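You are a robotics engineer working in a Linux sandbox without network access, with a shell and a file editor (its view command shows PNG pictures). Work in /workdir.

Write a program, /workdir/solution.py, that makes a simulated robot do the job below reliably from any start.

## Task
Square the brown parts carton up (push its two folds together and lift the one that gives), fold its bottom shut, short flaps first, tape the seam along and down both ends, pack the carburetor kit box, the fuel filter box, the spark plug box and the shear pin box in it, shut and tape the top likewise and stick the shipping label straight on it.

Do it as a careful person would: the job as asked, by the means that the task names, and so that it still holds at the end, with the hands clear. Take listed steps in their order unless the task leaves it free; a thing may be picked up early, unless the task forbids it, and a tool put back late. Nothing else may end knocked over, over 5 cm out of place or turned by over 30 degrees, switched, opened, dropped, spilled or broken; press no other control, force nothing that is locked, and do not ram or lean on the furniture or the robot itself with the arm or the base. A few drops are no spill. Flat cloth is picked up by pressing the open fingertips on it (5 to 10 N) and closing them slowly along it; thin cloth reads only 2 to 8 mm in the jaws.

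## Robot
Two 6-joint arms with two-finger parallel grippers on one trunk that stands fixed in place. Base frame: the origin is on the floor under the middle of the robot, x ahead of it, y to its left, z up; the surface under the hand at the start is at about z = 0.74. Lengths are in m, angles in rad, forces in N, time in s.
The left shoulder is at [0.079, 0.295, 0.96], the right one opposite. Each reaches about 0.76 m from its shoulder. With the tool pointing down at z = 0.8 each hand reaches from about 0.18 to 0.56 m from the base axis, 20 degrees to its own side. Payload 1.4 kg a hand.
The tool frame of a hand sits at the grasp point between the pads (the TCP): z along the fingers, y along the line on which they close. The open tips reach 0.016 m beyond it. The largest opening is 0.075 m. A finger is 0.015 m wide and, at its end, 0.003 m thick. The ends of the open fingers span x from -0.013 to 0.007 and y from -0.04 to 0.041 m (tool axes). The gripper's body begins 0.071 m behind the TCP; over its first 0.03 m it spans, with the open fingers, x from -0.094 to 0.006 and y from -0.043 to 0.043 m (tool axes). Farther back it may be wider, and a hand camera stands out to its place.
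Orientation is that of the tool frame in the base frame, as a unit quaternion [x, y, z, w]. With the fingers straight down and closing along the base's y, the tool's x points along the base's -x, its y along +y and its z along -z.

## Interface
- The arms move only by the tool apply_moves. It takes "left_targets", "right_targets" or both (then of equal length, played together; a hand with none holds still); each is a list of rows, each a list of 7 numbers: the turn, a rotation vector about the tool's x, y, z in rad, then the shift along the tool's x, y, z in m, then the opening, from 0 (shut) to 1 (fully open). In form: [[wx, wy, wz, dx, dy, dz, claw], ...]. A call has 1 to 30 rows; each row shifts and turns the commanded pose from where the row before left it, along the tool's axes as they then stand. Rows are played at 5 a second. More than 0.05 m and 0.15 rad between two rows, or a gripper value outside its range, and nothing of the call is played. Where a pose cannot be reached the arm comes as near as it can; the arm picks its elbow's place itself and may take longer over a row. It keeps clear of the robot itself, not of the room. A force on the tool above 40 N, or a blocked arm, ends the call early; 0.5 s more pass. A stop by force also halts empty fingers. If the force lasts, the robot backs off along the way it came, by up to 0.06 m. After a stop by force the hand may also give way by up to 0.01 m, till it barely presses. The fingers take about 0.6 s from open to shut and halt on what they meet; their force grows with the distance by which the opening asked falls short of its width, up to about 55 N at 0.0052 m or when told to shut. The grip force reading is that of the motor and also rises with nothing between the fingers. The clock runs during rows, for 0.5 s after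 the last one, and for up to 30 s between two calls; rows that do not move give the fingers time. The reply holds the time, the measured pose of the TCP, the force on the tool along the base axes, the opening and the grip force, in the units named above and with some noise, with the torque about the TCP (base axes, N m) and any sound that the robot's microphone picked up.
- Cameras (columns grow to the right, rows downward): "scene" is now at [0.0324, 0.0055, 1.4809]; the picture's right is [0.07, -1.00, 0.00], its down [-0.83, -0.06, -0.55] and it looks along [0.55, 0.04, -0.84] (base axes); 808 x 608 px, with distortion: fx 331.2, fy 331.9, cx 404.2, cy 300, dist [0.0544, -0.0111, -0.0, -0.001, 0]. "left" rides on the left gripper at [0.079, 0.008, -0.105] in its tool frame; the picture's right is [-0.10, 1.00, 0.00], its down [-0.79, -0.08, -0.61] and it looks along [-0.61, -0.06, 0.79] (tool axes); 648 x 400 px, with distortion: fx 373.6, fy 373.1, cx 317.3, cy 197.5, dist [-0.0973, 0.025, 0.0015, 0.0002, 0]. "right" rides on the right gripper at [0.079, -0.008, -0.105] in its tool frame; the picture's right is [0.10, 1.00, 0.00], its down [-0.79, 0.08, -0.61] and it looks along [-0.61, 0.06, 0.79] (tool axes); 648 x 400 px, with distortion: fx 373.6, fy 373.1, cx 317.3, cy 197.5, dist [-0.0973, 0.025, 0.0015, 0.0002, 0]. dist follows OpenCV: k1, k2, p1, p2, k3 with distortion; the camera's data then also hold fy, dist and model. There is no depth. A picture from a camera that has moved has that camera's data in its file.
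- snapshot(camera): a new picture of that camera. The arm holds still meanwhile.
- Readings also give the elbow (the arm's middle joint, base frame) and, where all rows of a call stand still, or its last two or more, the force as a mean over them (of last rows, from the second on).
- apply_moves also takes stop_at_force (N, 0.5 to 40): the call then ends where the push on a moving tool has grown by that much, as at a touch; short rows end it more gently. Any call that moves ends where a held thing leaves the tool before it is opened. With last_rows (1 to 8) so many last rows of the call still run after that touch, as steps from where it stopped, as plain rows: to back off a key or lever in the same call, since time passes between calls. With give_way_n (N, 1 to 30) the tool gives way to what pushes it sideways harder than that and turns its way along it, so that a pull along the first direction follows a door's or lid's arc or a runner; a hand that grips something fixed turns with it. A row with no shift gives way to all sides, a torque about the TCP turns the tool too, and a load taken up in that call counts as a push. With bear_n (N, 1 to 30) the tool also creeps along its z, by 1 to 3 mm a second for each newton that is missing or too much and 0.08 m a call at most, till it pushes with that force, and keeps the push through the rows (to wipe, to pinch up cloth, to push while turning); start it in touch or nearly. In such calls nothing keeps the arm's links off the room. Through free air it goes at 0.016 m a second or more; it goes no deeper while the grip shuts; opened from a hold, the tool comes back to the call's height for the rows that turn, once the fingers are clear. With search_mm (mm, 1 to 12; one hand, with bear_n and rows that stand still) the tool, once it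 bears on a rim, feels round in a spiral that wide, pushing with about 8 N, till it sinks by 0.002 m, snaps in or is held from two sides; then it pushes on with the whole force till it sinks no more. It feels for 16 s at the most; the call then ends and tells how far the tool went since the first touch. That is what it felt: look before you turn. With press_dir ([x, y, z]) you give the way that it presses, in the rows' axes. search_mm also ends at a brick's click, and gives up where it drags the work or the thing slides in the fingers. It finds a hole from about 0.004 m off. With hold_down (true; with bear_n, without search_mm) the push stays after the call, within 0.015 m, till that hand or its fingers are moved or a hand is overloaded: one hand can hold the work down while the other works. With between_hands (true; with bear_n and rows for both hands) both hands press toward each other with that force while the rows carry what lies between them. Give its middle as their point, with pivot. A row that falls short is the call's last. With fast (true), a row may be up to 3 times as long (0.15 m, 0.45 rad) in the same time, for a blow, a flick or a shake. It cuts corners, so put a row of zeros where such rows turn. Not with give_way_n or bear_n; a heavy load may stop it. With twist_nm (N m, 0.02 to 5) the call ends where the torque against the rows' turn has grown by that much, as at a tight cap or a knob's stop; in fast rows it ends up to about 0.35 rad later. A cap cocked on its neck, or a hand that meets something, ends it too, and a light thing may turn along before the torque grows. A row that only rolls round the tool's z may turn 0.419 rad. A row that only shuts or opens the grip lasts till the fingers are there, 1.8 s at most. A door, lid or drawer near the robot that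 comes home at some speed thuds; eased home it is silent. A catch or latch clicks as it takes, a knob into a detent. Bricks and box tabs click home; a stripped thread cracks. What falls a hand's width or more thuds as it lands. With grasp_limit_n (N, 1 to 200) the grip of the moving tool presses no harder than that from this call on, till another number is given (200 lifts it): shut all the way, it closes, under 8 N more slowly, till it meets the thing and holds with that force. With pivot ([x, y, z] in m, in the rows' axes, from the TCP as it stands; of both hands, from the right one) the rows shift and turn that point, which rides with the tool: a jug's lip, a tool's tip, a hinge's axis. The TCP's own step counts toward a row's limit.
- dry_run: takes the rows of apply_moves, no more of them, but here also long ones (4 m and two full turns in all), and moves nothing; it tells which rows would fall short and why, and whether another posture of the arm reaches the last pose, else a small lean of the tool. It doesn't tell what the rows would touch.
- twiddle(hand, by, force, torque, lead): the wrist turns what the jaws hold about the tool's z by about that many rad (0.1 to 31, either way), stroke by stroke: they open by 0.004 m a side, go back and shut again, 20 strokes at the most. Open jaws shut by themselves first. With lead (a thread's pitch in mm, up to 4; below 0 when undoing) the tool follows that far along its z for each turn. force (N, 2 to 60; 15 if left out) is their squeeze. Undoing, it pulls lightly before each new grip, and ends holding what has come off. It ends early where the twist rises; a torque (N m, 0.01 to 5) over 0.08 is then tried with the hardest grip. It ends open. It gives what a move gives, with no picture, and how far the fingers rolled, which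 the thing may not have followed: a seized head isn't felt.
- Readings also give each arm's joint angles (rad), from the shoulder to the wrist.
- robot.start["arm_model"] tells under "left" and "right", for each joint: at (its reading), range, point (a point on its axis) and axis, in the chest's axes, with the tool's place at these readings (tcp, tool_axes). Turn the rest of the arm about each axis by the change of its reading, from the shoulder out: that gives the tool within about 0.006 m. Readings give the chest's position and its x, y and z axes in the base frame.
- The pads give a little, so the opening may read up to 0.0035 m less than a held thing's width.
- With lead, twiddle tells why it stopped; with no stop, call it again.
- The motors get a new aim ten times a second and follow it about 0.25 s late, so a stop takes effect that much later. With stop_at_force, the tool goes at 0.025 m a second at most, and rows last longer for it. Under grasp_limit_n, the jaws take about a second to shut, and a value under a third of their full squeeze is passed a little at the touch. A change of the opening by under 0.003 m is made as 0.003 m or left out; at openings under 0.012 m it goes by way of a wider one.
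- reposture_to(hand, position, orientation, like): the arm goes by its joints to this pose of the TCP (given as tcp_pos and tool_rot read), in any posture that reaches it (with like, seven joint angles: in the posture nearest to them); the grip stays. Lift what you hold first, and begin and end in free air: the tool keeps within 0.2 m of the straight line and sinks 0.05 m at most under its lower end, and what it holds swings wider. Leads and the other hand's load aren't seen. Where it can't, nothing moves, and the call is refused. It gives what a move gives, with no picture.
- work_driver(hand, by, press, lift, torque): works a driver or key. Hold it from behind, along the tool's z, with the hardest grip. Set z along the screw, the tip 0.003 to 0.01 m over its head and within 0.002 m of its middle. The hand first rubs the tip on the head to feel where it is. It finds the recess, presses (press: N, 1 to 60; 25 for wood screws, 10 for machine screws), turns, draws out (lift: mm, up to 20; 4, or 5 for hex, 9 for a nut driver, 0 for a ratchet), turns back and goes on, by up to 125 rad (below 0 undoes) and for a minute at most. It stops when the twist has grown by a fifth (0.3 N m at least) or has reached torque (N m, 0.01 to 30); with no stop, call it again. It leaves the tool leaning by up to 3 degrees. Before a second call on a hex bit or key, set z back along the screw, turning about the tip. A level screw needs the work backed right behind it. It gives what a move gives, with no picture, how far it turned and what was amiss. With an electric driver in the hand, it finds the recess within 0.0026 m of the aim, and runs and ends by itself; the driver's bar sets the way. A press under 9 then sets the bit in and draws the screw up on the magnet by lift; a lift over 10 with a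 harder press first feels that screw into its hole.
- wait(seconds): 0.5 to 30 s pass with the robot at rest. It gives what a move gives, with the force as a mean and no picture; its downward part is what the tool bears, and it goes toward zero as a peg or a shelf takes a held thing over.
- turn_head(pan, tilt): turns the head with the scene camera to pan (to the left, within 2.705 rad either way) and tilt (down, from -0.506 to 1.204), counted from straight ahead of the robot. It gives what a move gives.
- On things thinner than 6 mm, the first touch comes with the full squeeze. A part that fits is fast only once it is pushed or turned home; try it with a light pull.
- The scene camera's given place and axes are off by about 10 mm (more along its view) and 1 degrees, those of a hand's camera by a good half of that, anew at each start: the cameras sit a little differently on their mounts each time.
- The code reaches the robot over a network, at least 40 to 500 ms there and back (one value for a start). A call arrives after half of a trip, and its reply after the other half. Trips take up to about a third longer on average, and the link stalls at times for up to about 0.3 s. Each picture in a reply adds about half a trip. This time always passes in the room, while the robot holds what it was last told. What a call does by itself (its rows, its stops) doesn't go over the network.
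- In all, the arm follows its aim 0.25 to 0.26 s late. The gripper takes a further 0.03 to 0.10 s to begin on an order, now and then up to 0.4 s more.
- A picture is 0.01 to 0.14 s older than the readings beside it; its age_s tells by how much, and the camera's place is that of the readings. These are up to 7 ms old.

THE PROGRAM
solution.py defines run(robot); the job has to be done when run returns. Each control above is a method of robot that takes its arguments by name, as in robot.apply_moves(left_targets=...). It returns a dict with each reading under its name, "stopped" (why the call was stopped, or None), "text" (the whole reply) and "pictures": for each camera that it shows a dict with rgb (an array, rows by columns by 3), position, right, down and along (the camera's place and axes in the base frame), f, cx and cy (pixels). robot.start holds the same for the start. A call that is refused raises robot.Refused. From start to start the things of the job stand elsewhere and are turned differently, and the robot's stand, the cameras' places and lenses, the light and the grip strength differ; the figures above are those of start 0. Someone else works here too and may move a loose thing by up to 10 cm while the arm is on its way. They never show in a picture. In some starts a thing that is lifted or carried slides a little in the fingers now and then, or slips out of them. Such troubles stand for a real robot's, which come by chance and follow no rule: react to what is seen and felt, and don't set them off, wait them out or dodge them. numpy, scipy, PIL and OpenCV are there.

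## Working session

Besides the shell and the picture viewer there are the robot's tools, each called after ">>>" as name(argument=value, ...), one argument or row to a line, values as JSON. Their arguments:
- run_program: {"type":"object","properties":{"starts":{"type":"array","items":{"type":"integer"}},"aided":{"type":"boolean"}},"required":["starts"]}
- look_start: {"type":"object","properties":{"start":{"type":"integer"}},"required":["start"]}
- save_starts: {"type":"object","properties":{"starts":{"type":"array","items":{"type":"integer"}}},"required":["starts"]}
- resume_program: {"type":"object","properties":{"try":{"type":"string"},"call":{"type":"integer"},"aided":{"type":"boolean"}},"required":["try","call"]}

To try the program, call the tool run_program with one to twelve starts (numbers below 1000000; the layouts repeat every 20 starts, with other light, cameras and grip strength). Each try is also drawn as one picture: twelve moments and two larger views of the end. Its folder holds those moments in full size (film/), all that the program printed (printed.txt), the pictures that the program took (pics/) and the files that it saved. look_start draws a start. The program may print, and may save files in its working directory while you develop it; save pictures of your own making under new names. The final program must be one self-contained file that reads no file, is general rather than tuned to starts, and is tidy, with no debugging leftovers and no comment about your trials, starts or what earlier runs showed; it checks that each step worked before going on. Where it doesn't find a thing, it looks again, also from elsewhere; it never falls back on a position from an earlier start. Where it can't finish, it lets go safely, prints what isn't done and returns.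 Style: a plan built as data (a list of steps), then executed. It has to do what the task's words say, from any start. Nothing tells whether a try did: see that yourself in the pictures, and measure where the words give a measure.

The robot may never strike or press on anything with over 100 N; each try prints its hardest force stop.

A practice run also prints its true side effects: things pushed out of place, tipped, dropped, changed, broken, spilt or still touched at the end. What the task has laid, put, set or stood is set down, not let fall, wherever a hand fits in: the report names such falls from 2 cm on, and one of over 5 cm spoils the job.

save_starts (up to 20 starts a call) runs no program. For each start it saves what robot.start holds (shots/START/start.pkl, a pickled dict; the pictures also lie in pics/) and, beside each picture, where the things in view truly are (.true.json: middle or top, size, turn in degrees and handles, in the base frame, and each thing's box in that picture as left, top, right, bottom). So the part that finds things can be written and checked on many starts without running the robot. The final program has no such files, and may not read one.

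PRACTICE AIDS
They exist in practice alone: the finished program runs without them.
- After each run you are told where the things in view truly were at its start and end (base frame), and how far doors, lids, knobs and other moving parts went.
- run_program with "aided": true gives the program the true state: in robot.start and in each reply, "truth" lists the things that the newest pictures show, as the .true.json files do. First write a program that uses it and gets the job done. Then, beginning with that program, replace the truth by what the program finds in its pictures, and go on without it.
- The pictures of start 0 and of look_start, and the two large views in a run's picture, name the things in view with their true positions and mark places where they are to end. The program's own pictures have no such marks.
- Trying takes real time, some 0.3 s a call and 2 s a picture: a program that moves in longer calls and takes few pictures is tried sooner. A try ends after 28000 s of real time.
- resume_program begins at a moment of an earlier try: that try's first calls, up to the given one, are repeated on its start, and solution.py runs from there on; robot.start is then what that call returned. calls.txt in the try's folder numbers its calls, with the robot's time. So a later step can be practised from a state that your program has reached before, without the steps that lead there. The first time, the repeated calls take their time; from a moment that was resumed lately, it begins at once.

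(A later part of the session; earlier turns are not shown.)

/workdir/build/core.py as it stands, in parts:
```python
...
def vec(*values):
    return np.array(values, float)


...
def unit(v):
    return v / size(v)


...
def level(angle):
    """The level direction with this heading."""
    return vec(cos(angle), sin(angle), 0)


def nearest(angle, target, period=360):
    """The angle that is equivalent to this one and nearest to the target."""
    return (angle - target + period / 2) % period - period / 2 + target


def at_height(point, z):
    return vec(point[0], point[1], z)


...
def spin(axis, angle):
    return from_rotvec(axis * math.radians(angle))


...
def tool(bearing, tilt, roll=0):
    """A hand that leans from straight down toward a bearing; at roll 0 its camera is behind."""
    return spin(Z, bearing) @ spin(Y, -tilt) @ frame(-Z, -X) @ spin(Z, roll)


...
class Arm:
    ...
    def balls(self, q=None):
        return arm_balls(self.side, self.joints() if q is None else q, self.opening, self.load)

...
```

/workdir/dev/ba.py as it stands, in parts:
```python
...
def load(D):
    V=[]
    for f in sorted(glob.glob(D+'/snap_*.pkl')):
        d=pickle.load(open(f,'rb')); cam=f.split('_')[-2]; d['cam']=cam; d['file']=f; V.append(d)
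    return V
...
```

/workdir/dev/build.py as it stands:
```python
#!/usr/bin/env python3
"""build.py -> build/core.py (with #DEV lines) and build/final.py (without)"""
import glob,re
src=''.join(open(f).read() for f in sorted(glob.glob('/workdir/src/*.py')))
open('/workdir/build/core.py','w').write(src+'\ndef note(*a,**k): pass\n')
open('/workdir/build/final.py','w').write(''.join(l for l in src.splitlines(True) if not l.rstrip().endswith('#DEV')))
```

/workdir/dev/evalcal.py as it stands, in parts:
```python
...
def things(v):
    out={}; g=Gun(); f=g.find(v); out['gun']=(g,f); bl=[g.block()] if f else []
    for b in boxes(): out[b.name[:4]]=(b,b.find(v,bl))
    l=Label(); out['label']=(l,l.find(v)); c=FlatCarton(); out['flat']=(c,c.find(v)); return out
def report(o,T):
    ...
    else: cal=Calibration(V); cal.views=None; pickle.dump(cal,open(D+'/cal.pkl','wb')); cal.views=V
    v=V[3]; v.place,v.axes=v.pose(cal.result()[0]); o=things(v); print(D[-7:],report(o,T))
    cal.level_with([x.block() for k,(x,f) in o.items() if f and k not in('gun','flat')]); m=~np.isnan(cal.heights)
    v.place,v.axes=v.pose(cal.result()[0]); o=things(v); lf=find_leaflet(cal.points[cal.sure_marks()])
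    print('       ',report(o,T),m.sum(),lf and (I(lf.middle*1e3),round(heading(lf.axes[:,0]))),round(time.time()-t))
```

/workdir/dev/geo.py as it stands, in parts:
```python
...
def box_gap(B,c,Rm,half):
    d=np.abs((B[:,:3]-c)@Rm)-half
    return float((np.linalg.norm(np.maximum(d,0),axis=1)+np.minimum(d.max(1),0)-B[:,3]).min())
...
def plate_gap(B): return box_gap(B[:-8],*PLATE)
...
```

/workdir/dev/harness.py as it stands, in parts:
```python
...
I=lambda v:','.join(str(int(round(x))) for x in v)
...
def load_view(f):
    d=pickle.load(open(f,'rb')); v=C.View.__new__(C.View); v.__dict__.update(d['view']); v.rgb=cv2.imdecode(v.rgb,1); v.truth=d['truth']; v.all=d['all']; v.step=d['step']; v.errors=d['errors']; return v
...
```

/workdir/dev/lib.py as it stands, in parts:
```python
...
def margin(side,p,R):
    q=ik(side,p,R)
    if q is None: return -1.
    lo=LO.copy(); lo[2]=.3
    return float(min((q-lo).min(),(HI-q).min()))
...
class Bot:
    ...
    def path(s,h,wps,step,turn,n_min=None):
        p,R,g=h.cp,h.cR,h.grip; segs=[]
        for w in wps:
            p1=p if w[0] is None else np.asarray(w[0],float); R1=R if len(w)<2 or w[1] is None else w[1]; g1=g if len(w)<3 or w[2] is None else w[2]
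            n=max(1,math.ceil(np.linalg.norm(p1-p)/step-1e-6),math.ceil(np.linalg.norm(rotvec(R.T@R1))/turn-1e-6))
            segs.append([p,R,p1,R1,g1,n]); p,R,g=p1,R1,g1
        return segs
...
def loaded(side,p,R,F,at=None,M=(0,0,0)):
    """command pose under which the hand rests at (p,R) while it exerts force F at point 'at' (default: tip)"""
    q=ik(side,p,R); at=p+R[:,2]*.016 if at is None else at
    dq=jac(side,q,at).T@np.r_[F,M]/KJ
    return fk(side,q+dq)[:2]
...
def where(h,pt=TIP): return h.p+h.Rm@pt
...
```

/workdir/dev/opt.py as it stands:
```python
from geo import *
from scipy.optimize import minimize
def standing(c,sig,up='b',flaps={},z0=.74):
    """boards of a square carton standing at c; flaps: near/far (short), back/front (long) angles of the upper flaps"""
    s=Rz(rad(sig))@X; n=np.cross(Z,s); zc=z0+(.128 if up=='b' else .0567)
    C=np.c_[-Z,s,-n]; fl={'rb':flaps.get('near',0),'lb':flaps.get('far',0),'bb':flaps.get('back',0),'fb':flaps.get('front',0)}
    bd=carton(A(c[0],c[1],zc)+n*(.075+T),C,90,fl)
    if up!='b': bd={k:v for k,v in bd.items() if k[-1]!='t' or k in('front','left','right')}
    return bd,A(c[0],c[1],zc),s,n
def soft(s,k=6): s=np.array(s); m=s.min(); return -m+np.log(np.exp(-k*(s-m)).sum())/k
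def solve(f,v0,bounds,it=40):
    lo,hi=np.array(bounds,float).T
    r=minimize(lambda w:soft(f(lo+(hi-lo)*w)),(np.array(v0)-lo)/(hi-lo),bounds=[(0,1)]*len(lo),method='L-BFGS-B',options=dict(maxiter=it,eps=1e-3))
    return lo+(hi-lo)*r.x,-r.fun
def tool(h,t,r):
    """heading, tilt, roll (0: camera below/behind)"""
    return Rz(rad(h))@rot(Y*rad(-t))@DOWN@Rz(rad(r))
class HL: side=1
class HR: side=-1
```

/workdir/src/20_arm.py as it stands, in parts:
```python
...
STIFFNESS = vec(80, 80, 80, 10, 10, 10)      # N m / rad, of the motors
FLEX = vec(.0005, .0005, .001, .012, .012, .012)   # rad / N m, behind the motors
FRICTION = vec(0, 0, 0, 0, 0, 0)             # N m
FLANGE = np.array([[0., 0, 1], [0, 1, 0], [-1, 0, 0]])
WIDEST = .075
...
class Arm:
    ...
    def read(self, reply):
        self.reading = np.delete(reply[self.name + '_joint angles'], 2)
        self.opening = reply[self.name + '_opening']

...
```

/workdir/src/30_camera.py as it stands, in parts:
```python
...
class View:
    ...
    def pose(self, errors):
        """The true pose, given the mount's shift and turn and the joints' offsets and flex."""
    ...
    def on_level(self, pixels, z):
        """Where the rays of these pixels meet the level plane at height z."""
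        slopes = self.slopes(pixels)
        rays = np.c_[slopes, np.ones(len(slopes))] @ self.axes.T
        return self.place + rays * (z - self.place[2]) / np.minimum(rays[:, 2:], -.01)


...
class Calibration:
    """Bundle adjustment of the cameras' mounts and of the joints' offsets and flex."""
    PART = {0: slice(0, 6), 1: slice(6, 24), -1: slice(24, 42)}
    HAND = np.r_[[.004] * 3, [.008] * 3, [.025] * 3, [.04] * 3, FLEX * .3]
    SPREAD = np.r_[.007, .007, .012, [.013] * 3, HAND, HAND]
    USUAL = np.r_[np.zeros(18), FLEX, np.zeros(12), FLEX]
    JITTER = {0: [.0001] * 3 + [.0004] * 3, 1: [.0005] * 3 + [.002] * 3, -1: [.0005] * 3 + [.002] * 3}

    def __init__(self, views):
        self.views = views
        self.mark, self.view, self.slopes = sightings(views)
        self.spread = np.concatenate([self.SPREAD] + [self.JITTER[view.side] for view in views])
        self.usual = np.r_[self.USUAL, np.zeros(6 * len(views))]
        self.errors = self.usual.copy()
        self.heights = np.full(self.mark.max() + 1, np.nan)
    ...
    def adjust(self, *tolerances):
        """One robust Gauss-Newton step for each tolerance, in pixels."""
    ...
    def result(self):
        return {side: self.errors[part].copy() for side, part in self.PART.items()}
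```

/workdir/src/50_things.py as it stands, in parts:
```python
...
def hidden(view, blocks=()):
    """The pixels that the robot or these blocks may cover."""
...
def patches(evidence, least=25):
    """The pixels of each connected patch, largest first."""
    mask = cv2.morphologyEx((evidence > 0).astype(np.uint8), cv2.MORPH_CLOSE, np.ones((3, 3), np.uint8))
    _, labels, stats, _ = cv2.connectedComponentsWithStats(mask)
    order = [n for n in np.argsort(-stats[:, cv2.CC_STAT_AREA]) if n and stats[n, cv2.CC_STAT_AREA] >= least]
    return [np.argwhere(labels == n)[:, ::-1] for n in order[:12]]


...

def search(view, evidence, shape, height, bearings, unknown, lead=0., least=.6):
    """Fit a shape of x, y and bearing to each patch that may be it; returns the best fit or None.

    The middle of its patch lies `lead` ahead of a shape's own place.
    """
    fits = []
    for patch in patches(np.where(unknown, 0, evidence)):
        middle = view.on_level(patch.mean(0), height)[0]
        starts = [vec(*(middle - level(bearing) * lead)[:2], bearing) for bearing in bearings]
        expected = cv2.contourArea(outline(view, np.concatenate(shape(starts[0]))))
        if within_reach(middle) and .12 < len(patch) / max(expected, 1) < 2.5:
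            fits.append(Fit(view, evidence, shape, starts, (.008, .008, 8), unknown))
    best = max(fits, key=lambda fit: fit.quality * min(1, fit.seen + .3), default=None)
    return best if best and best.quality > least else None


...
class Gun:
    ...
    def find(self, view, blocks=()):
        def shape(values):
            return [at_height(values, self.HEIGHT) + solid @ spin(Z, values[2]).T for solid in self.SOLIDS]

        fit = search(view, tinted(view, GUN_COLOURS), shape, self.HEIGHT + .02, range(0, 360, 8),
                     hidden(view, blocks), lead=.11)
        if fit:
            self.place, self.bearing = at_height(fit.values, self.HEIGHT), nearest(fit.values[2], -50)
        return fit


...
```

```bash
cd /workdir; python3 - <<'E'
s=open('src/20_arm.py').read()
s=s.replace("FLEX = vec(.0005, .0005, .001, .012, .012, .012)   #","FLEX = vec(.001, .0012, .0003, .013, .009, .013)   #").replace("FRICTION = vec(0, 0, 0, 0, 0, 0)             # N m\n","")
open('src/20_arm.py','w').write(s)
s=open('src/30_camera.py').read()
s=s.replace("HAND = np.r_[[.004] * 3, [.008] * 3, [.025] * 3, [.04] * 3, FLEX * .3]","HAND = np.r_[.004, .004, .006, [.007] * 3, .012, .007, .007, .02, .03, .04, FLEX * .2]")
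open('src/30_camera.py','w').write(s)
s=open('src/50_things.py').read()
s=s.replace('''def search(view, evidence, shape, height, bearings, unknown, lead=0., least=.6):
    """Fit a shape of x, y and bearing to each patch that may be it; returns the best fit or None.

    The middle of its patch lies `lead` ahead of a shape's own place.
    """
    fits = []
    for patch in patches(np.where(unknown, 0, evidence)):
        middle = view.on_level(patch.mean(0), height)[0]
        starts = [vec(*(middle - level(bearing) * lead)[:2], bearing) for bearing in bearings]
''','''def thickest(patch):
    """The pixel that lies deepest inside a patch."""
    corner = patch.min(0) - 1
    mask = np.zeros(np.ptp(patch, axis=0) + 3, np.uint8)
    mask[tuple((patch - corner).T)] = 1
    return corner + np.unravel_index(cv2.distanceTransform(mask, cv2.DIST_L2, 5).argmax(), mask.shape)


def search(view, evidence, shape, height, bearings, unknown, centre=lambda patch: patch.mean(0), least=.65):
    """Fit a shape of x, y and bearing to each patch that may be it; returns the best fit or None."""
    fits = []
    for patch in patches(np.where(unknown, 0, evidence)):
        middle = view.on_level(centre(patch), height)[0]
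        starts = [vec(*middle[:2], bearing) for bearing in bearings]
''')
s=s.replace('''at_height(values, self.HEIGHT) + solid @ spin''','''at_height(values, self.HEIGHT) + (solid - self.ROLL) @ spin''')
s=s.replace('''self.HEIGHT + .02, range(0, 360, 8),
                     hidden(view, blocks), lead=.11)
        if fit:
            self.place, self.bearing = at_height(fit.values, self.HEIGHT), nearest(fit.values[2], -50)
''','''self.HEIGHT, range(0, 360, 4),
                     hidden(view, blocks), thickest, .7)
        if fit:
            self.bearing = nearest(fit.values[2], -50)
            self.place = at_height(fit.values, self.HEIGHT) - spin(Z, self.bearing) @ self.ROLL
''')
open('src/50_things.py','w').write(s)
s=open('dev/evalcal.py').read()
s=s.replace("o=things(v); print(D[-7:],report(o,T))","o=things(v); pt=pickle.load(open(D+'/truecam.pkl','rb'))[0]; d0=pt-v.place").replace("print('       ',report(o,T),","print(D[-7:],I(d0*1e3),I((pt-v.place)*1e3),report(o,T),")
open('dev/evalcal.py','w').write(s)
E
python3 dev/build.py; rm runs/062_*/cal.pkl; python3 dev/evalcal.py runs/062_start{0,1,2,4,5} > /tmp/a.txt & python3 dev/evalcal.py runs/062_start{6,7,10,12,14} > /tmp/b.txt; wait; cat /tmp/a.txt /tmp/b.txt
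```

```text
_start0 3,2,8 3,2,8 gun:-2,2,-1q83 carb:-5,-6,-1q95 fuel:-7,-5,3q88 spar:-8,-6,1q92 shea:-6,-8,-0q96 label:-13,-2,-1q93 flat:-6,-5,0q95 39 ('739,104,873', 3) 17
_start1 2,0,2 3,-1,3 gun:1,4,1q87 carb:-6,0,2q94 fuel:-3,-1,-1q95 spar:-4,-2,-0q98 shea:-3,0,2q95 label:-7,2,0q94 flat:-3,0,0q97 13 ('812,53,873', -1) 15
_start2 3,0,3 3,-1,2 gun:6,4,1q85 carb:-6,3,0q94 fuel:-7,4,2q90 spar:-3,2,1q97 shea:-5,3,1q95 label:-3,6,1q97 flat:-2,3,1q97 32 ('729,36,873', -8) 17
_start4 2,-1,9 2,-1,9 gun:1,7,-0q85 carb:-9,-2,1q98 fuel:-9,-3,-1q94 spar:-8,0,1q97 shea:-7,-4,-0q94 label:-10,6,0q95 flat:-6,3,1q95 17 ('769,176,873', -1) 18
_start5 3,-3,5 3,-3,4 gun:-1,8,0q86 carb:-6,0,-1q95 fuel:-6,1,-0q97 spar:-4,2,1q97 shea:-5,1,0q93 label:-8,5,-0q98 flat:-4,2,1q97 50 ('762,12,873', -1) 15
_start6 1,9,7 1,8,6 gun:- carb:-5,-16,-0q97 fuel:-3,-15,-2q86 spar:-1,-13,-0q95 shea:-2,-17,-1q92 label:-7,-7,-1q99 flat:-8,-9,1q99 20 ('662,-356,873', -49) 23
_start7 2,-2,4 2,-2,4 gun:6,9,2q86 carb:-6,6,0q98 fuel:-5,7,0q93 spar:-3,5,0q99 shea:-6,6,2q95 label:-4,11,1q94 flat:1,5,1q96 45 ('842,2,873', 0) 12
start10 3,-3,6 4,-3,5 gun:3,6,0q86 carb:-6,2,-0q93 fuel:-5,1,-3q85 spar:-4,2,1q95 shea:-5,1,1q91 label:-6,7,0q99 flat:-6,3,1q98 74 ('720,65,873', -11) 16
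start12 1,2,12 1,2,11 gun:-1,13,-0q86 carb:-7,-5,-0q92 fuel:-7,-6,3q87 spar:-6,-7,0q96 shea:-5,-4,0q98 label:-8,6,0q94 flat:-5,-2,0q95 7 ('710,56,873', -16) 17
start14 4,-1,7 4,-1,7 gun:-1,6,0q87 carb:-6,-4,1q92 fuel:-6,-3,-1q89 spar:-4,-2,0q96 shea:-4,-4,1q92 label:-10,2,0q95 flat:-7,-1,1q98 49 ('640,148,873', -3) 18
```

```bash
cd /workdir; cat > /tmp/foc.py <<'E'
import sys; sys.path[:0]=['/workdir/dev']
from evalcal import *
import copy
for D in sys.argv[1:]:
    V=[load_view(f) for f in sorted(glob.glob(D+'/v*.pkl'))][:20]; pt=pickle.load(open(D+'/truecam.pkl','rb'))[0]; out=[]
    for es,eh in ((0,0),(.005,0),(-.005,0),(0,.01),(0,-.01)):
        cal=pickle.load(open(D+'/cal.pkl','rb')); cal.views=V; side=np.array([v.side for v in V])[cal.view]
        cal.slopes=cal.slopes*np.where(side==0,1+es,1+eh)[:,None]; cal.adjust(2,1,1,1,1)
        cost=(cal.miss**2/(1+cal.miss**2)).sum()+(((cal.errors-cal.usual)/cal.spread)**2).sum()
        out.append(f"{cost:.0f}({I((pt-V[3].pose(cal.result()[0])[0])*1e3)})")
        if es==eh==0: z=((cal.errors-cal.usual)/cal.spread)**2; x=(np.median(cal.miss[side==0]).round(2),np.median(cal.miss[side!=0]).round(2),z[:42].sum().round(),z[42:66].sum().round(),z[66:].sum().round(),np.bincount(cal.view[cal.miss<1]))
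    print(D[-7:],*out,*x)
E
python3 /tmp/foc.py runs/062_start{0,1,2,4,5,12}
```

```text
_start0 997(3,2,8) 988(0,2,11) 1011(6,2,6) 1033(4,2,8) 1026(2,3,8) 0.35 0.37 22.0 15.0 39.0 [253 282 288 285 108  83  77 169 191 143 217  46  97  40 129 127 148 208 138 122]
_start1 1216(3,-1,3) 1230(0,0,5) 1202(6,-1,1) 1292(4,-1,2) 1200(1,1,3) 0.74 0.34 35.0 13.0 25.0 [167 118 158 238 166  40  99 227 217 215 222  66  62  47 112 159 230 237 210 106]
_start2 1034(3,-1,2) 1048(0,0,5) 1026(6,-1,0) 1093(4,0,2) 1023(2,-1,3) 0.3 0.32 152.0 21.0 61.0 [270 288 341 310 105  57 101 178 209 192 233  65  54  14 122  77 148 212 186  79]
_start4 904(2,-2,9) 902(-2,-1,12) 912(5,-2,7) 962(3,-2,9) 899(0,-1,10) 0.29 0.43 36.0 10.0 22.0 [187 241 230 214 124  41  45 196 182 146 206  54  64   1 111  79 138 192  89 109]
_start5 922(3,-3,5) 921(0,-3,7) 928(6,-3,2) 982(4,-2,4) 930(2,-3,5) 0.27 0.38 49.0 17.0 38.0 [250 299 301 278 103  47 109 161 184 194 194  73  73  22  50 102 133 115 120  47]
start12 1218(1,2,12) 1202(-2,2,14) 1236(4,2,10) 1261(1,2,11) 1196(0,2,12) 0.39 0.47 75.0 18.0 34.0 [206 237 193 233 109  66 112 131 193 136 234  86  45   8  21  33  87  97 170  71]
```

```bash
cd /workdir; sed -i 's/HAND = np.r_\[.004, .004, .006, \[.007\] \* 3, .012, .007, .007, .02, .03, .04, FLEX \* .2\]/HAND = np.r_[.004, .004, .006, [.007] * 3, .015, .01, .01, .025, .035, .04, FLEX * .2]/; s/JITTER = {0: \[.0001\] \* 3 + \[.0004\] \* 3/JITTER = {0: [.0002] * 3 + [.001] * 3/' src/30_camera.py
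cat > /tmp/des.py <<'E'
import sys; sys.path.insert(0,'/workdir/dev')
from stages import *
def er(d,a): return Z*math.cos(rad(a))+d*math.sin(rad(a))
def gaps(side,w,bd,o,skip):
    B,nf=balls(side,w[0],w[1],o)
    if B is None: return [-1]*3,None
    far=np.linalg.norm(B[:,:3]-(w[0]+w[1][:,2]*.016),axis=1)>(.02 if o==0 else .05)
    return [min(box_gap(B,*v) for k,v in bd.items() if k not in skip),min(box_gap(B[far],*bd[k]) for k in skip),plate_gap(B)],B
for up in 'bt':
  for sig in (-35,):
    for a in (0,45,90,120,145):
        bd,c,s,n=standing((.41,-.04),sig,up,dict(near=a,far=a)); HLp=c-s*.105+Z*.049; HRp=c+s*.105+Z*.049
        PL=HLp+er(s,a)*.055-er(s,a+90)*.007; PR=HRp+er(-s,a)*.055-er(-s,a+90)*.007; FL=6*er(s,a+90); FR=6*er(-s,a+90)
        def f(v,show=False):
            wl=at(PL,tool(sig,v[0],0)); wr=at(PR,tool(sig+v[1],v[2],v[3])); gl,BL=gaps(1,wl,bd,.075,('rb',)); gr,BR=gaps(-1,wr,bd,0,('lb',))
            if BL is None or BR is None: return [-5]
            ml=margin(1,*loaded(1,*wl[:2],FL)); mr=margin(-1,*loaded(-1,*wr[:2],FR)); lr=gap(BL,BR)
            inc=[deg(math.acos(w[1][:,2]@unit(F))) for w,F in ((wl,FL),(wr,FR))]
            if show: print(up,sig,a,v.round(),'L',(A(*gl)*1e3).round(),round(ml,2),'R',(A(*gr)*1e3).round(),round(mr,2),'LR',round(lr*1e3),'inc',np.round(inc))
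            return [gl[0]/.015,gr[0]/.015,gl[1]/.004+.7,gr[1]/.004+.5,gl[2]/.02,gr[2]/.02,ml/.25,mr/.25,(lr-.02)/.025,(inc[0]-25)/15,(inc[1]-25)/15]
        best=max((solve(f,v0,[(0,60),(60,180),(0,60),(-60,60)]) for v0 in ([25,125,38,0],[15,100,25,20])),key=lambda r:r[1]); f(best[0],True)
E
python3 /tmp/des.py
```

```text
b -35 0 [ 34. 122.  60.  21.] L [ 28.   6. 172.] 0.97 R [ 32.   4. 306.] 0.42 LR 184 inc [56. 63.]
b -35 45 [  7. 119.  51.  39.] L [ 21.  11. 198.] 0.24 R [ 21.  14. 259.] 0.58 LR 56 inc [38. 45.]
b -35 90 [ 44. 140.  39.  20.] L [ 13.  16. 118.] 1.01 R [ 13.  16. 296.] 0.24 LR 55 inc [44. 39.]
b -35 120 [ 43. 144.  32.  19.] L [13.  5. 96.] 0.94 R [ 15.   8. 294.] 0.29 LR 48 inc [73. 59.]
b -35 145 [ 27. 128.  27.   4.] L [ 10.   1. 116.] 0.86 R [  9.   1. 287.] 0.57 LR 35 inc [82. 74.]
t -35 0 [ 34. 124.  57.  60.] L [ 28.   6. 102.] 0.99 R [ 43.   6. 260.] 0.49 LR 195 inc [56. 62.]
t -35 45 [  1. 121.  52.  50.] L [ 21.   9. 169.] 0.35 R [ 20.  15. 226.] 0.67 LR 56 inc [44. 44.]
t -35 90 [ 48. 146.  43.  34.] L [13. 15. 65.] 0.78 R [ 18.  14. 284.] 0.33 LR 79 inc [48. 43.]
t -35 120 [ 42. 146.  34.  22.] L [13.  5. 61.] 0.83 R [ 15.   7. 278.] 0.5 LR 51 inc [72. 61.]
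t -35 145 [ 27. 128.  27.   4.] L [10.  1. 70.] 1.07 R [  9.   1. 266.] 0.81 LR 35 inc [82. 74.]
```

```bash
cd /workdir; ls; wc -l src/*.py dev/*.py; cat src/10_geometry.py
```

```text
__pycache__
build
dev
pics
runs
shots
solution.py
src
start0
   141 src/10_geometry.py
   163 src/20_arm.py
   193 src/30_camera.py
   161 src/40_body.py
   250 src/50_things.py
    36 src/60_job.py
    64 dev/ba.py
    34 dev/ba2.py
    31 dev/ba3.py
    53 dev/ba4.py
     6 dev/build.py
     4 dev/crop.py
    30 dev/evalcal.py
    19 dev/fake.py
   138 dev/geo.py
    71 dev/harness.py
    20 dev/kin0.py
    24 dev/lay.py
   215 dev/lib.py
    14 dev/mont.py
    19 dev/opt.py
    22 dev/ortho.py
   303 dev/stages.py
    40 dev/survey_opt.py
  2051 total
"""Square a flat carton, shut and tape its bottom, pack four boxes, shut and tape its top, label it.

The job is the list PLAN at the end of this file. Lengths are in m, forces in N and angles in
degrees, except for joint angles, which are in rad. All places are in the robot's base frame.
"""
import math
from dataclasses import dataclass, field, replace

import cv2
import numpy as np
from scipy.linalg import block_diag
from scipy.optimize import minimize
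from scipy.spatial.transform import Rotation


class Trouble(Exception):
    """A step did not go as it should."""


# ---------------------------------------------------------------------------------------------
# Geometry
# ---------------------------------------------------------------------------------------------

X, Y, Z = np.eye(3)
NOTHING = np.zeros(3)
TABLE = .74


def vec(*values):
    return np.array(values, float)


def size(v):
    return float(np.linalg.norm(v))


def unit(v):
    return v / size(v)


def sin(angle):
    return math.sin(math.radians(angle))


def cos(angle):
    return math.cos(math.radians(angle))


def atan(y, x):
    return math.degrees(math.atan2(y, x))


def heading(v):
    return atan(v[1], v[0])


def level(angle):
    """The level direction with this heading."""
    return vec(cos(angle), sin(angle), 0)


def nearest(angle, target, period=360):
    """The angle that is equivalent to this one and nearest to the target."""
    return (angle - target + period / 2) % period - period / 2 + target


def at_height(point, z):
    return vec(point[0], point[1], z)


def from_rotvec(w):
    return cv2.Rodrigues(np.asarray(w, float))[0]


def to_rotvec(matrix):
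    return Rotation.from_matrix(matrix).as_rotvec()


def spin(axis, angle):
    return from_rotvec(axis * math.radians(angle))


def blend(first, second, share):
    """The orientation part way from the first to the second."""
    return first @ from_rotvec(to_rotvec(first.T @ second) * share)


def frame(z, x):
    """Axes with this z, and with x as near to the given one as it can be."""
    z = unit(z)
    x = unit(x - z * (x @ z))
    return np.c_[x, np.cross(z, x), z]


def tool(bearing, tilt, roll=0):
    """A hand that leans from straight down toward a bearing; at roll 0 its camera is behind."""
    return spin(Z, bearing) @ spin(Y, -tilt) @ frame(-Z, -X) @ spin(Z, roll)


def tool_along(value, table):
    """The hand for a value between those of a table {value: (bearing, tilt, roll)}."""
    return tool(*[np.interp(value, list(table), column) for column in zip(*table.values())])


@dataclass
class Block:
    """A cuboid."""
    middle: np.ndarray
    axes: np.ndarray
    half: np.ndarray

    def corners(self):
        signs = np.array([(i, j, k) for i in (-1, 1) for j in (-1, 1) for k in (-1, 1)])
        return self.middle + (signs * self.half) @ self.axes.T

    def gap(self, balls):
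        """The least distance to balls, which are rows of x, y, z and radius."""
        beyond = np.abs((balls[:, :3] - self.middle) @ self.axes) - self.half
        outside = np.linalg.norm(np.maximum(beyond, 0), axis=1)
        return float((outside + np.minimum(beyond.max(1), 0) - balls[:, 3]).min())

    def floor_gap(self, other):
        """The distance between the outlines of two upright blocks, as seen from above."""
        a, b = self.corners(), other.corners()
        sides = np.c_[self.axes[:, :2], other.axes[:, :2]]
        a, b = a @ sides, b @ sides
        return float(np.maximum(a.min(0) - b.max(0), b.min(0) - a.max(0)).max())


def upright(place, bearing, length, width, height, foot=TABLE):
    return Block(at_height(place, foot + height / 2), spin(Z, bearing), vec(length, width, height) / 2)


def ball_row(start, end, radius, count):
    return np.c_[np.linspace(start, end, count), np.full(count, radius)]


def ball_gap(a, b):
    return float((np.linalg.norm(a[:, None, :3] - b[None, :, :3], axis=2) - a[:, None, 3] - b[:, 3]).min())
```

```bash
cd /workdir; cat src/20_arm.py
```

```text
# ---------------------------------------------------------------------------------------------
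# The arms
# ---------------------------------------------------------------------------------------------

LOW = vec(-2.583, -1.536, .3, -1.536, .035, -2.059)
HIGH = vec(3.019, 2.059, 3.054, 1.536, 3.107, 2.059)
STIFFNESS = vec(80, 80, 80, 10, 10, 10)      # N m / rad, of the motors
FLEX = vec(.001, .0012, .0003, .013, .009, .013)   # rad / N m, behind the motors
FLANGE = np.array([[0., 0, 1], [0, 1, 0], [-1, 0, 0]])
WIDEST = .075
TIP = vec(0, 0, .016)
FINGER_BALLS = 14
BASE_PLATE = Block(vec(0, 0, .835), np.eye(3), vec(.16, .44, .015))


def chain(side, q):
    """The TCP, the tool's axes, and a point on and the axis of each joint (side 1 is left)."""
    axes = (-side * Z, Y, Y, Y, side * Z, -side * X)
    zeros = (0, 0, math.pi / 2, 0, math.pi / 2, 0)
    links = ((.02, 0, 0), (0, 0, .264), (.245, 0, .06), (.074, 0, 0), (0, 0, 0), (.1663, 0, -.044))
    point, turn, points, hinges = vec(.06, side * .3, .96), np.eye(3), [], []
    for angle, axis, zero, link in zip(q, axes, zeros, links):
        points.append(point)
        hinges.append(turn @ axis)
        turn = turn @ from_rotvec(axis * (angle - zero))
        point = point + turn @ link
    return point, turn @ FLANGE, np.array(points), np.array(hinges)


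def solve_joints(side, point, turn):
    """The joints for a pose, regardless of their ranges. Beyond its reach the arm is stretched."""
    wrist = point - turn @ vec(.044, 0, .1663) - vec(.06, side * .3, .96)
    swing = math.atan2(wrist[1], wrist[0])
    hand = from_rotvec(-swing * Z) @ turn @ FLANGE.T
    sway, pitch = math.asin(np.clip(hand[1, 0], -1, 1)), math.atan2(-hand[2, 0], hand[0, 0])
    rest = from_rotvec(-sway * Z) @ from_rotvec(-pitch * Y) @ hand
    out = math.hypot(wrist[0], wrist[1]) - .02 - .074 * math.cos(pitch)
    up = wrist[2] + .074 * math.sin(pitch)
    upper, fore = .264, math.hypot(.245, .06)
    span = (out ** 2 + up ** 2 - upper ** 2 - fore ** 2) / (2 * upper * fore)
    bend = math.acos(np.clip(span, -1, 1))
    shoulder = math.atan2(out, up) - math.atan2(fore * math.sin(bend), upper + fore * math.cos(bend))
    elbow = bend + math.atan2(.06, .245)
    nod = nearest(pitch - shoulder - elbow + math.pi / 2, 0, 2 * math.pi)
    return vec(-side * swing, shoulder, elbow - max(0, span - 1), nod, math.pi / 2 + side * sway,
               -side * math.atan2(rest[2, 1], rest[1, 1]))


def leeway(q):
    """How far the joints are from the ends of their ranges."""
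    return float(min((q - LOW).min(), (HIGH - q).min()))


def weight_torque(side, q):
    """What the arm's own weight exerts on each joint."""
    point, turn, joints, hinges = chain(side, q)
    masses = ((1., (joints[1] + joints[2]) / 2), (.9, (joints[2] + joints[3]) / 2),
              (.4, (joints[3] + joints[4]) / 2), (.35, joints[4]), (.55, point - turn @ vec(.04, 0, .09)))
    torque = np.zeros(6)
    for n, (mass, middle) in enumerate(masses, 2):
        torque[:n] += (np.cross(middle - joints[:n], -9.81 * mass * Z) * hinges[:n]).sum(1)
    return torque


def hand_balls(opening):
    """Balls that fill a hand, in the tool frame; those of the fingers come first."""
    finger = ((0, .003, .009, .007), (-.008, .005, -.006, .011), (-.004, .007, -.026, .011),
              (-.026, .008, -.026, .014), (-.008, .011, -.05, .015), (-.04, .011, -.048, .016),
              (-.076, .012, -.055, .017))
    balls = [(x, s * (opening / 2 + y), z, r) for x, y, z, r in finger for s in (-1, 1)]
    balls += [(x, y, -.086, .024) for x in (-.072, -.016) for y in (-.022, .022)]
    balls += [(-.044, 0, -.115, .032), (-.044, 0, -.155, .032), (.02, 0, -.108, .011),
              (.055, 0, -.12, .011), (.088, 0, -.12, .019)]
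    return np.array(balls)


def arm_balls(side, q, opening, load=None):
    """Balls that fill an arm and its load. The last seven are the upper arm."""
    point, turn, joints, hinges = chain(side, q)
    hand = hand_balls(opening) if load is None else np.r_[hand_balls(opening), load]
    motor = side * hinges[4]
    crook = joints[2] - np.cross(hinges[2], unit(joints[3] - joints[2])) * .055
    return np.r_[np.c_[point + hand[:, :3] @ turn.T, hand[:, 3]],
                 ball_row(joints[4], joints[4] + motor * .055, .032, 3),
                 ball_row(joints[3], joints[4] + motor * .04, .032, 3),
                 ball_row(joints[3], crook, .036, 8), ball_row(joints[2], joints[1], .042, 7)]


def body_gap(balls):
    """How far an arm is from the robot's base plate and head mast."""
    mast = (np.hypot(balls[:, 0] + .04, balls[:, 1]) - balls[:, 3]).min() - .04
    return min(BASE_PLATE.gap(balls[:-7]), mast)


@dataclass
class Goal:
    """The tool's point `at` is to rest at `place` and exert `push` (and `twist`) there."""
    place: np.ndarray
    turn: np.ndarray
    grip: float = None
    push: np.ndarray = field(default_factory=NOTHING.copy)
    at: np.ndarray = field(default_factory=TIP.copy)
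    twist: np.ndarray = field(default_factory=NOTHING.copy)

    def joints(self, side):
        return solve_joints(side, self.place - self.turn @ self.at, self.turn)

    def shifted(self, step, **changes):
        return replace(self, place=self.place + step, **changes)


class Arm:
    """One arm: its readings, its commanded pose, and how both differ from where it truly is."""

    def __init__(self, name, side):
        self.name, self.side = name, side
        self.offset, self.flex = np.zeros(6), FLEX.copy()
        self.reading = self.opening = self.aim = None
        self.grip = 1.
        self.load = None       # balls that fill what the hand holds, in the tool frame

    def read(self, reply):
        self.reading = np.delete(reply[self.name + '_joint angles'], 2)
        self.opening = reply[self.name + '_opening']

    def relax(self, reply):
        """Take the measured pose as the commanded one, as the robot does after a stop."""
        self.aim = (np.array(reply[self.name + '_tcp_pos']),
                    Rotation.from_quat(reply[self.name + '_tool_rot']).as_matrix())

    def aim_joints(self):
        return solve_joints(self.side, *self.aim)

    def torque(self):
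        return STIFFNESS * (self.aim_joints() - self.reading)

    def joints(self):
        return self.reading + self.offset + self.flex * (weight_torque(self.side, self.reading) - self.torque())

    def turn(self):
        return chain(self.side, self.joints())[1]

    def point(self, at=TIP):
        point, turn = chain(self.side, self.joints())[:2]
        return point + turn @ at

    def here(self, at=TIP, **changes):
        return Goal(self.point(at), self.turn(), at=at, **changes)

    def balls(self, q=None):
        return arm_balls(self.side, self.joints() if q is None else q, self.opening, self.load)

    def command(self, goal):
        """The joints to ask for, so that the soft arm reaches a goal and exerts its force."""
        q = goal.joints(self.side)
        if leeway(q) < -.15:
            raise Trouble(f'the {self.name} hand cannot reach there')
        joints, hinges = chain(self.side, q)[2:]
        torque = np.cross(hinges, goal.place - joints) @ goal.push + hinges @ goal.twist
        q = q - self.offset - self.flex * (weight_torque(self.side, q) - torque) + torque / STIFFNESS
        return np.clip(q, LOW + .005, HIGH - .005)
```

```bash
cd /workdir; cat src/40_body.py
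```

```text
# ---------------------------------------------------------------------------------------------
# Moving and looking
# ---------------------------------------------------------------------------------------------

class Body:
    """The robot, commanded in true places."""

    def __init__(self, robot):
        self.robot = robot
        self.left, self.right = self.arms = Arm('left', 1), Arm('right', -1)
        self.errors = {side: Calibration.USUAL[part] for side, part in Calibration.PART.items()}
        self.heard = ''
        for arm in self.arms:
            arm.read(robot.start)
            arm.relax(robot.start)

    def call(self, name, **arguments):
        try:
            reply = getattr(self.robot, name)(**arguments)
        except self.robot.Refused as refusal:
            raise Trouble(f'the robot refused a move ({refusal})') from refusal
        if 'left_tcp_pos' in reply:
            for arm in self.arms:
                arm.read(reply)
        self.heard += ''.join(line for line in reply['text'].splitlines() if 'heard' in line)
        return reply

    def other(self, arm):
        return self.right if arm is self.left else self.left

    def wait(self, seconds):
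        self.call('wait', seconds=seconds)

    def calibrate(self, errors):
        self.errors = errors
        for arm in self.arms:
            arm.offset, arm.flex = errors[arm.side][6:12], errors[arm.side][12:18]

    def look(self, arm=None):
        """A picture from the head, or from a hand."""
        camera = arm.name if arm else 'scene'
        view = View(self.call('snapshot', camera=camera)['pictures'][camera], arm)
        view.place, view.axes = view.pose(self.errors[view.side])
        view.robot = np.concatenate([each.balls()[:FINGER_BALLS if each is arm else None] for each in self.arms])
        return view

    def play(self, tracks, **options):
        """Send {arm: [(TCP, axes, grip), ...]} as rows."""
        count = max(map(len, tracks.values()))
        for start in range(0, count, 30):
            targets = {}
            for arm, track in tracks.items():
                rows = []
                for k in range(start, min(start + 30, count)):
                    point, turn, arm.grip = track[min(k, len(track) - 1)]
                    old_point, old_turn = arm.aim
                    rows.append([*to_rotvec(old_turn.T @ turn), *((point - old_point) @ old_turn), arm.grip])
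                    arm.aim = point, turn
                targets[arm.name + '_targets'] = np.array(rows).tolist()
            reply = self.call('apply_moves', **targets, **options)
            short = [key for key in reply if 'hand out of reach' in key]
            if reply['stopped'] or short:
                for arm in tracks:
                    arm.relax(reply)
                raise Trouble(f'a move ended early ({reply["stopped"] or short[0]})')

    def move(self, goals, step=.03, swing=.12, **options):
        """Take the hands along straight lines through {arm: [goal, ...]}, in step with each other."""
        tracks = {arm: [(*arm.aim, arm.grip)] for arm in goals}
        for k in range(max(map(len, goals.values()))):
            ends, rows = {}, 1
            for arm, track in tracks.items():
                goal = goals[arm][min(k, len(goals[arm]) - 1)]
                point, turn = chain(arm.side, arm.command(goal))[:2]
                ends[arm] = point, turn, track[-1][2] if goal.grip is None else goal.grip
                rows = max(rows, math.ceil(size(point - track[-1][0]) / step),
                           math.ceil(size(to_rotvec(track[-1][1].T @ turn)) / swing))
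            for arm, (point, turn, grip) in ends.items():
                old_point, old_turn, _ = tracks[arm][-1]
                tracks[arm] += [(old_point + (point - old_point) * share, blend(old_turn, turn, share), grip)
                                for share in np.arange(1, rows + 1) / rows]
        self.play({arm: track[1:] for arm, track in tracks.items()}, **options)

    def go(self, arm, *goals, **options):
        self.move({arm: list(goals)}, **options)

    def set_grip(self, arm, grip, **options):
        self.play({arm: [(*arm.aim, grip)] * 3}, **options)

    def travel(self, arm, goal, blocks=(), step=.04):
        """Take a hand through free air to a goal, by its joints and clear of everything."""
        end = arm.command(goal)
        grip = arm.grip if goal.grip is None else goal.grip
        route = find_route(arm, arm.aim_joints(), end, self.other(arm).balls(), blocks)
        track = []
        for a, b in zip(route, route[1:]):
            for rows in range(1, 200):
                poses = [chain(arm.side, q)[:2] for q in np.linspace(a, b, rows + 1)]
                if all(size(p[0] - q[0]) < step and np.trace(p[1].T @ q[1]) > 1 + 2 * math.cos(3.5 * step)
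                       for p, q in zip(poses, poses[1:])):
                    break
            track += [(*pose, grip) for pose in poses[1:]]
        self.play({arm: track})

    def settle(self, goals, tolerance=.002):
        """Trim the commands until the free hands are at {arm: goal}; returns the trimmed goals."""
        trimmed = dict(goals)
        for _ in range(3):
            misses = {arm: goal.place - arm.point(goal.at) for arm, goal in goals.items()}
            if max(map(size, misses.values())) < tolerance:
                break
            trimmed = {arm: goal.shifted(misses[arm].clip(-.01, .01)) for arm, goal in trimmed.items()}
            self.move({arm: [goal] for arm, goal in trimmed.items()})
        return trimmed


def clearance(balls, other, blocks):
    """How far an arm is from the table, the robot, the other arm and the blocks."""
    return min((balls[:, 2] - balls[:, 3]).min() - TABLE, body_gap(balls) + .01, ball_gap(balls, other) - .015,
               *(block.gap(balls) for block in blocks), 1)


def find_route(arm, start, end, other, blocks):
    """Joint waypoints from start to end that keep clear, or as clear as the two ends are."""
    def room(q):
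        return clearance(arm.balls(q + arm.offset), other, blocks)

    ends = [(q, room(q)) for q in (start, end)]

    def shortfall(route):
        worst = 0
        for a, b in zip(route, route[1:]):
            for q in np.linspace(a, b, 3 + int(np.abs(b - a).max() / .08))[1:]:
                needed = min(.03, *(gap + .08 * max(0, np.abs(q - near).max() - .1) - .003 for near, gap in ends))
                worst = max(worst, needed - room(q))
                if worst > best[0]:
                    return worst
        return worst

    def lifted(q, rise):
        point, turn = chain(arm.side, q)[:2]
        return np.clip(solve_joints(arm.side, point + Z * rise, turn), LOW + .03, HIGH - .03)

    routes = [[start, end]]
    for rise in (.05, .1, .16, .23):
        routes += [[start, lifted((start + end) / 2, rise), end], [start, lifted(start, rise), end],
                   [start, lifted(end, rise), end], [start, lifted(start, rise), lifted(end, rise), end]]
    chance = np.random.default_rng(0)
    for _ in range(60):
        via = np.clip(lifted((start + end) / 2, .12) + chance.normal(0, .35, 6), LOW + .1, HIGH - .1)
        routes.append([start, lifted(start, .07), via, lifted(end, .07), end])
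    best = (.02, None)
    for route in routes:
        best = min(best, (shortfall(route), route), key=lambda pair: pair[0])
        if best[0] <= 0:
            break
    if best[1] is None:
        raise Trouble(f'the {arm.name} hand finds no free way')
    return best[1]
```

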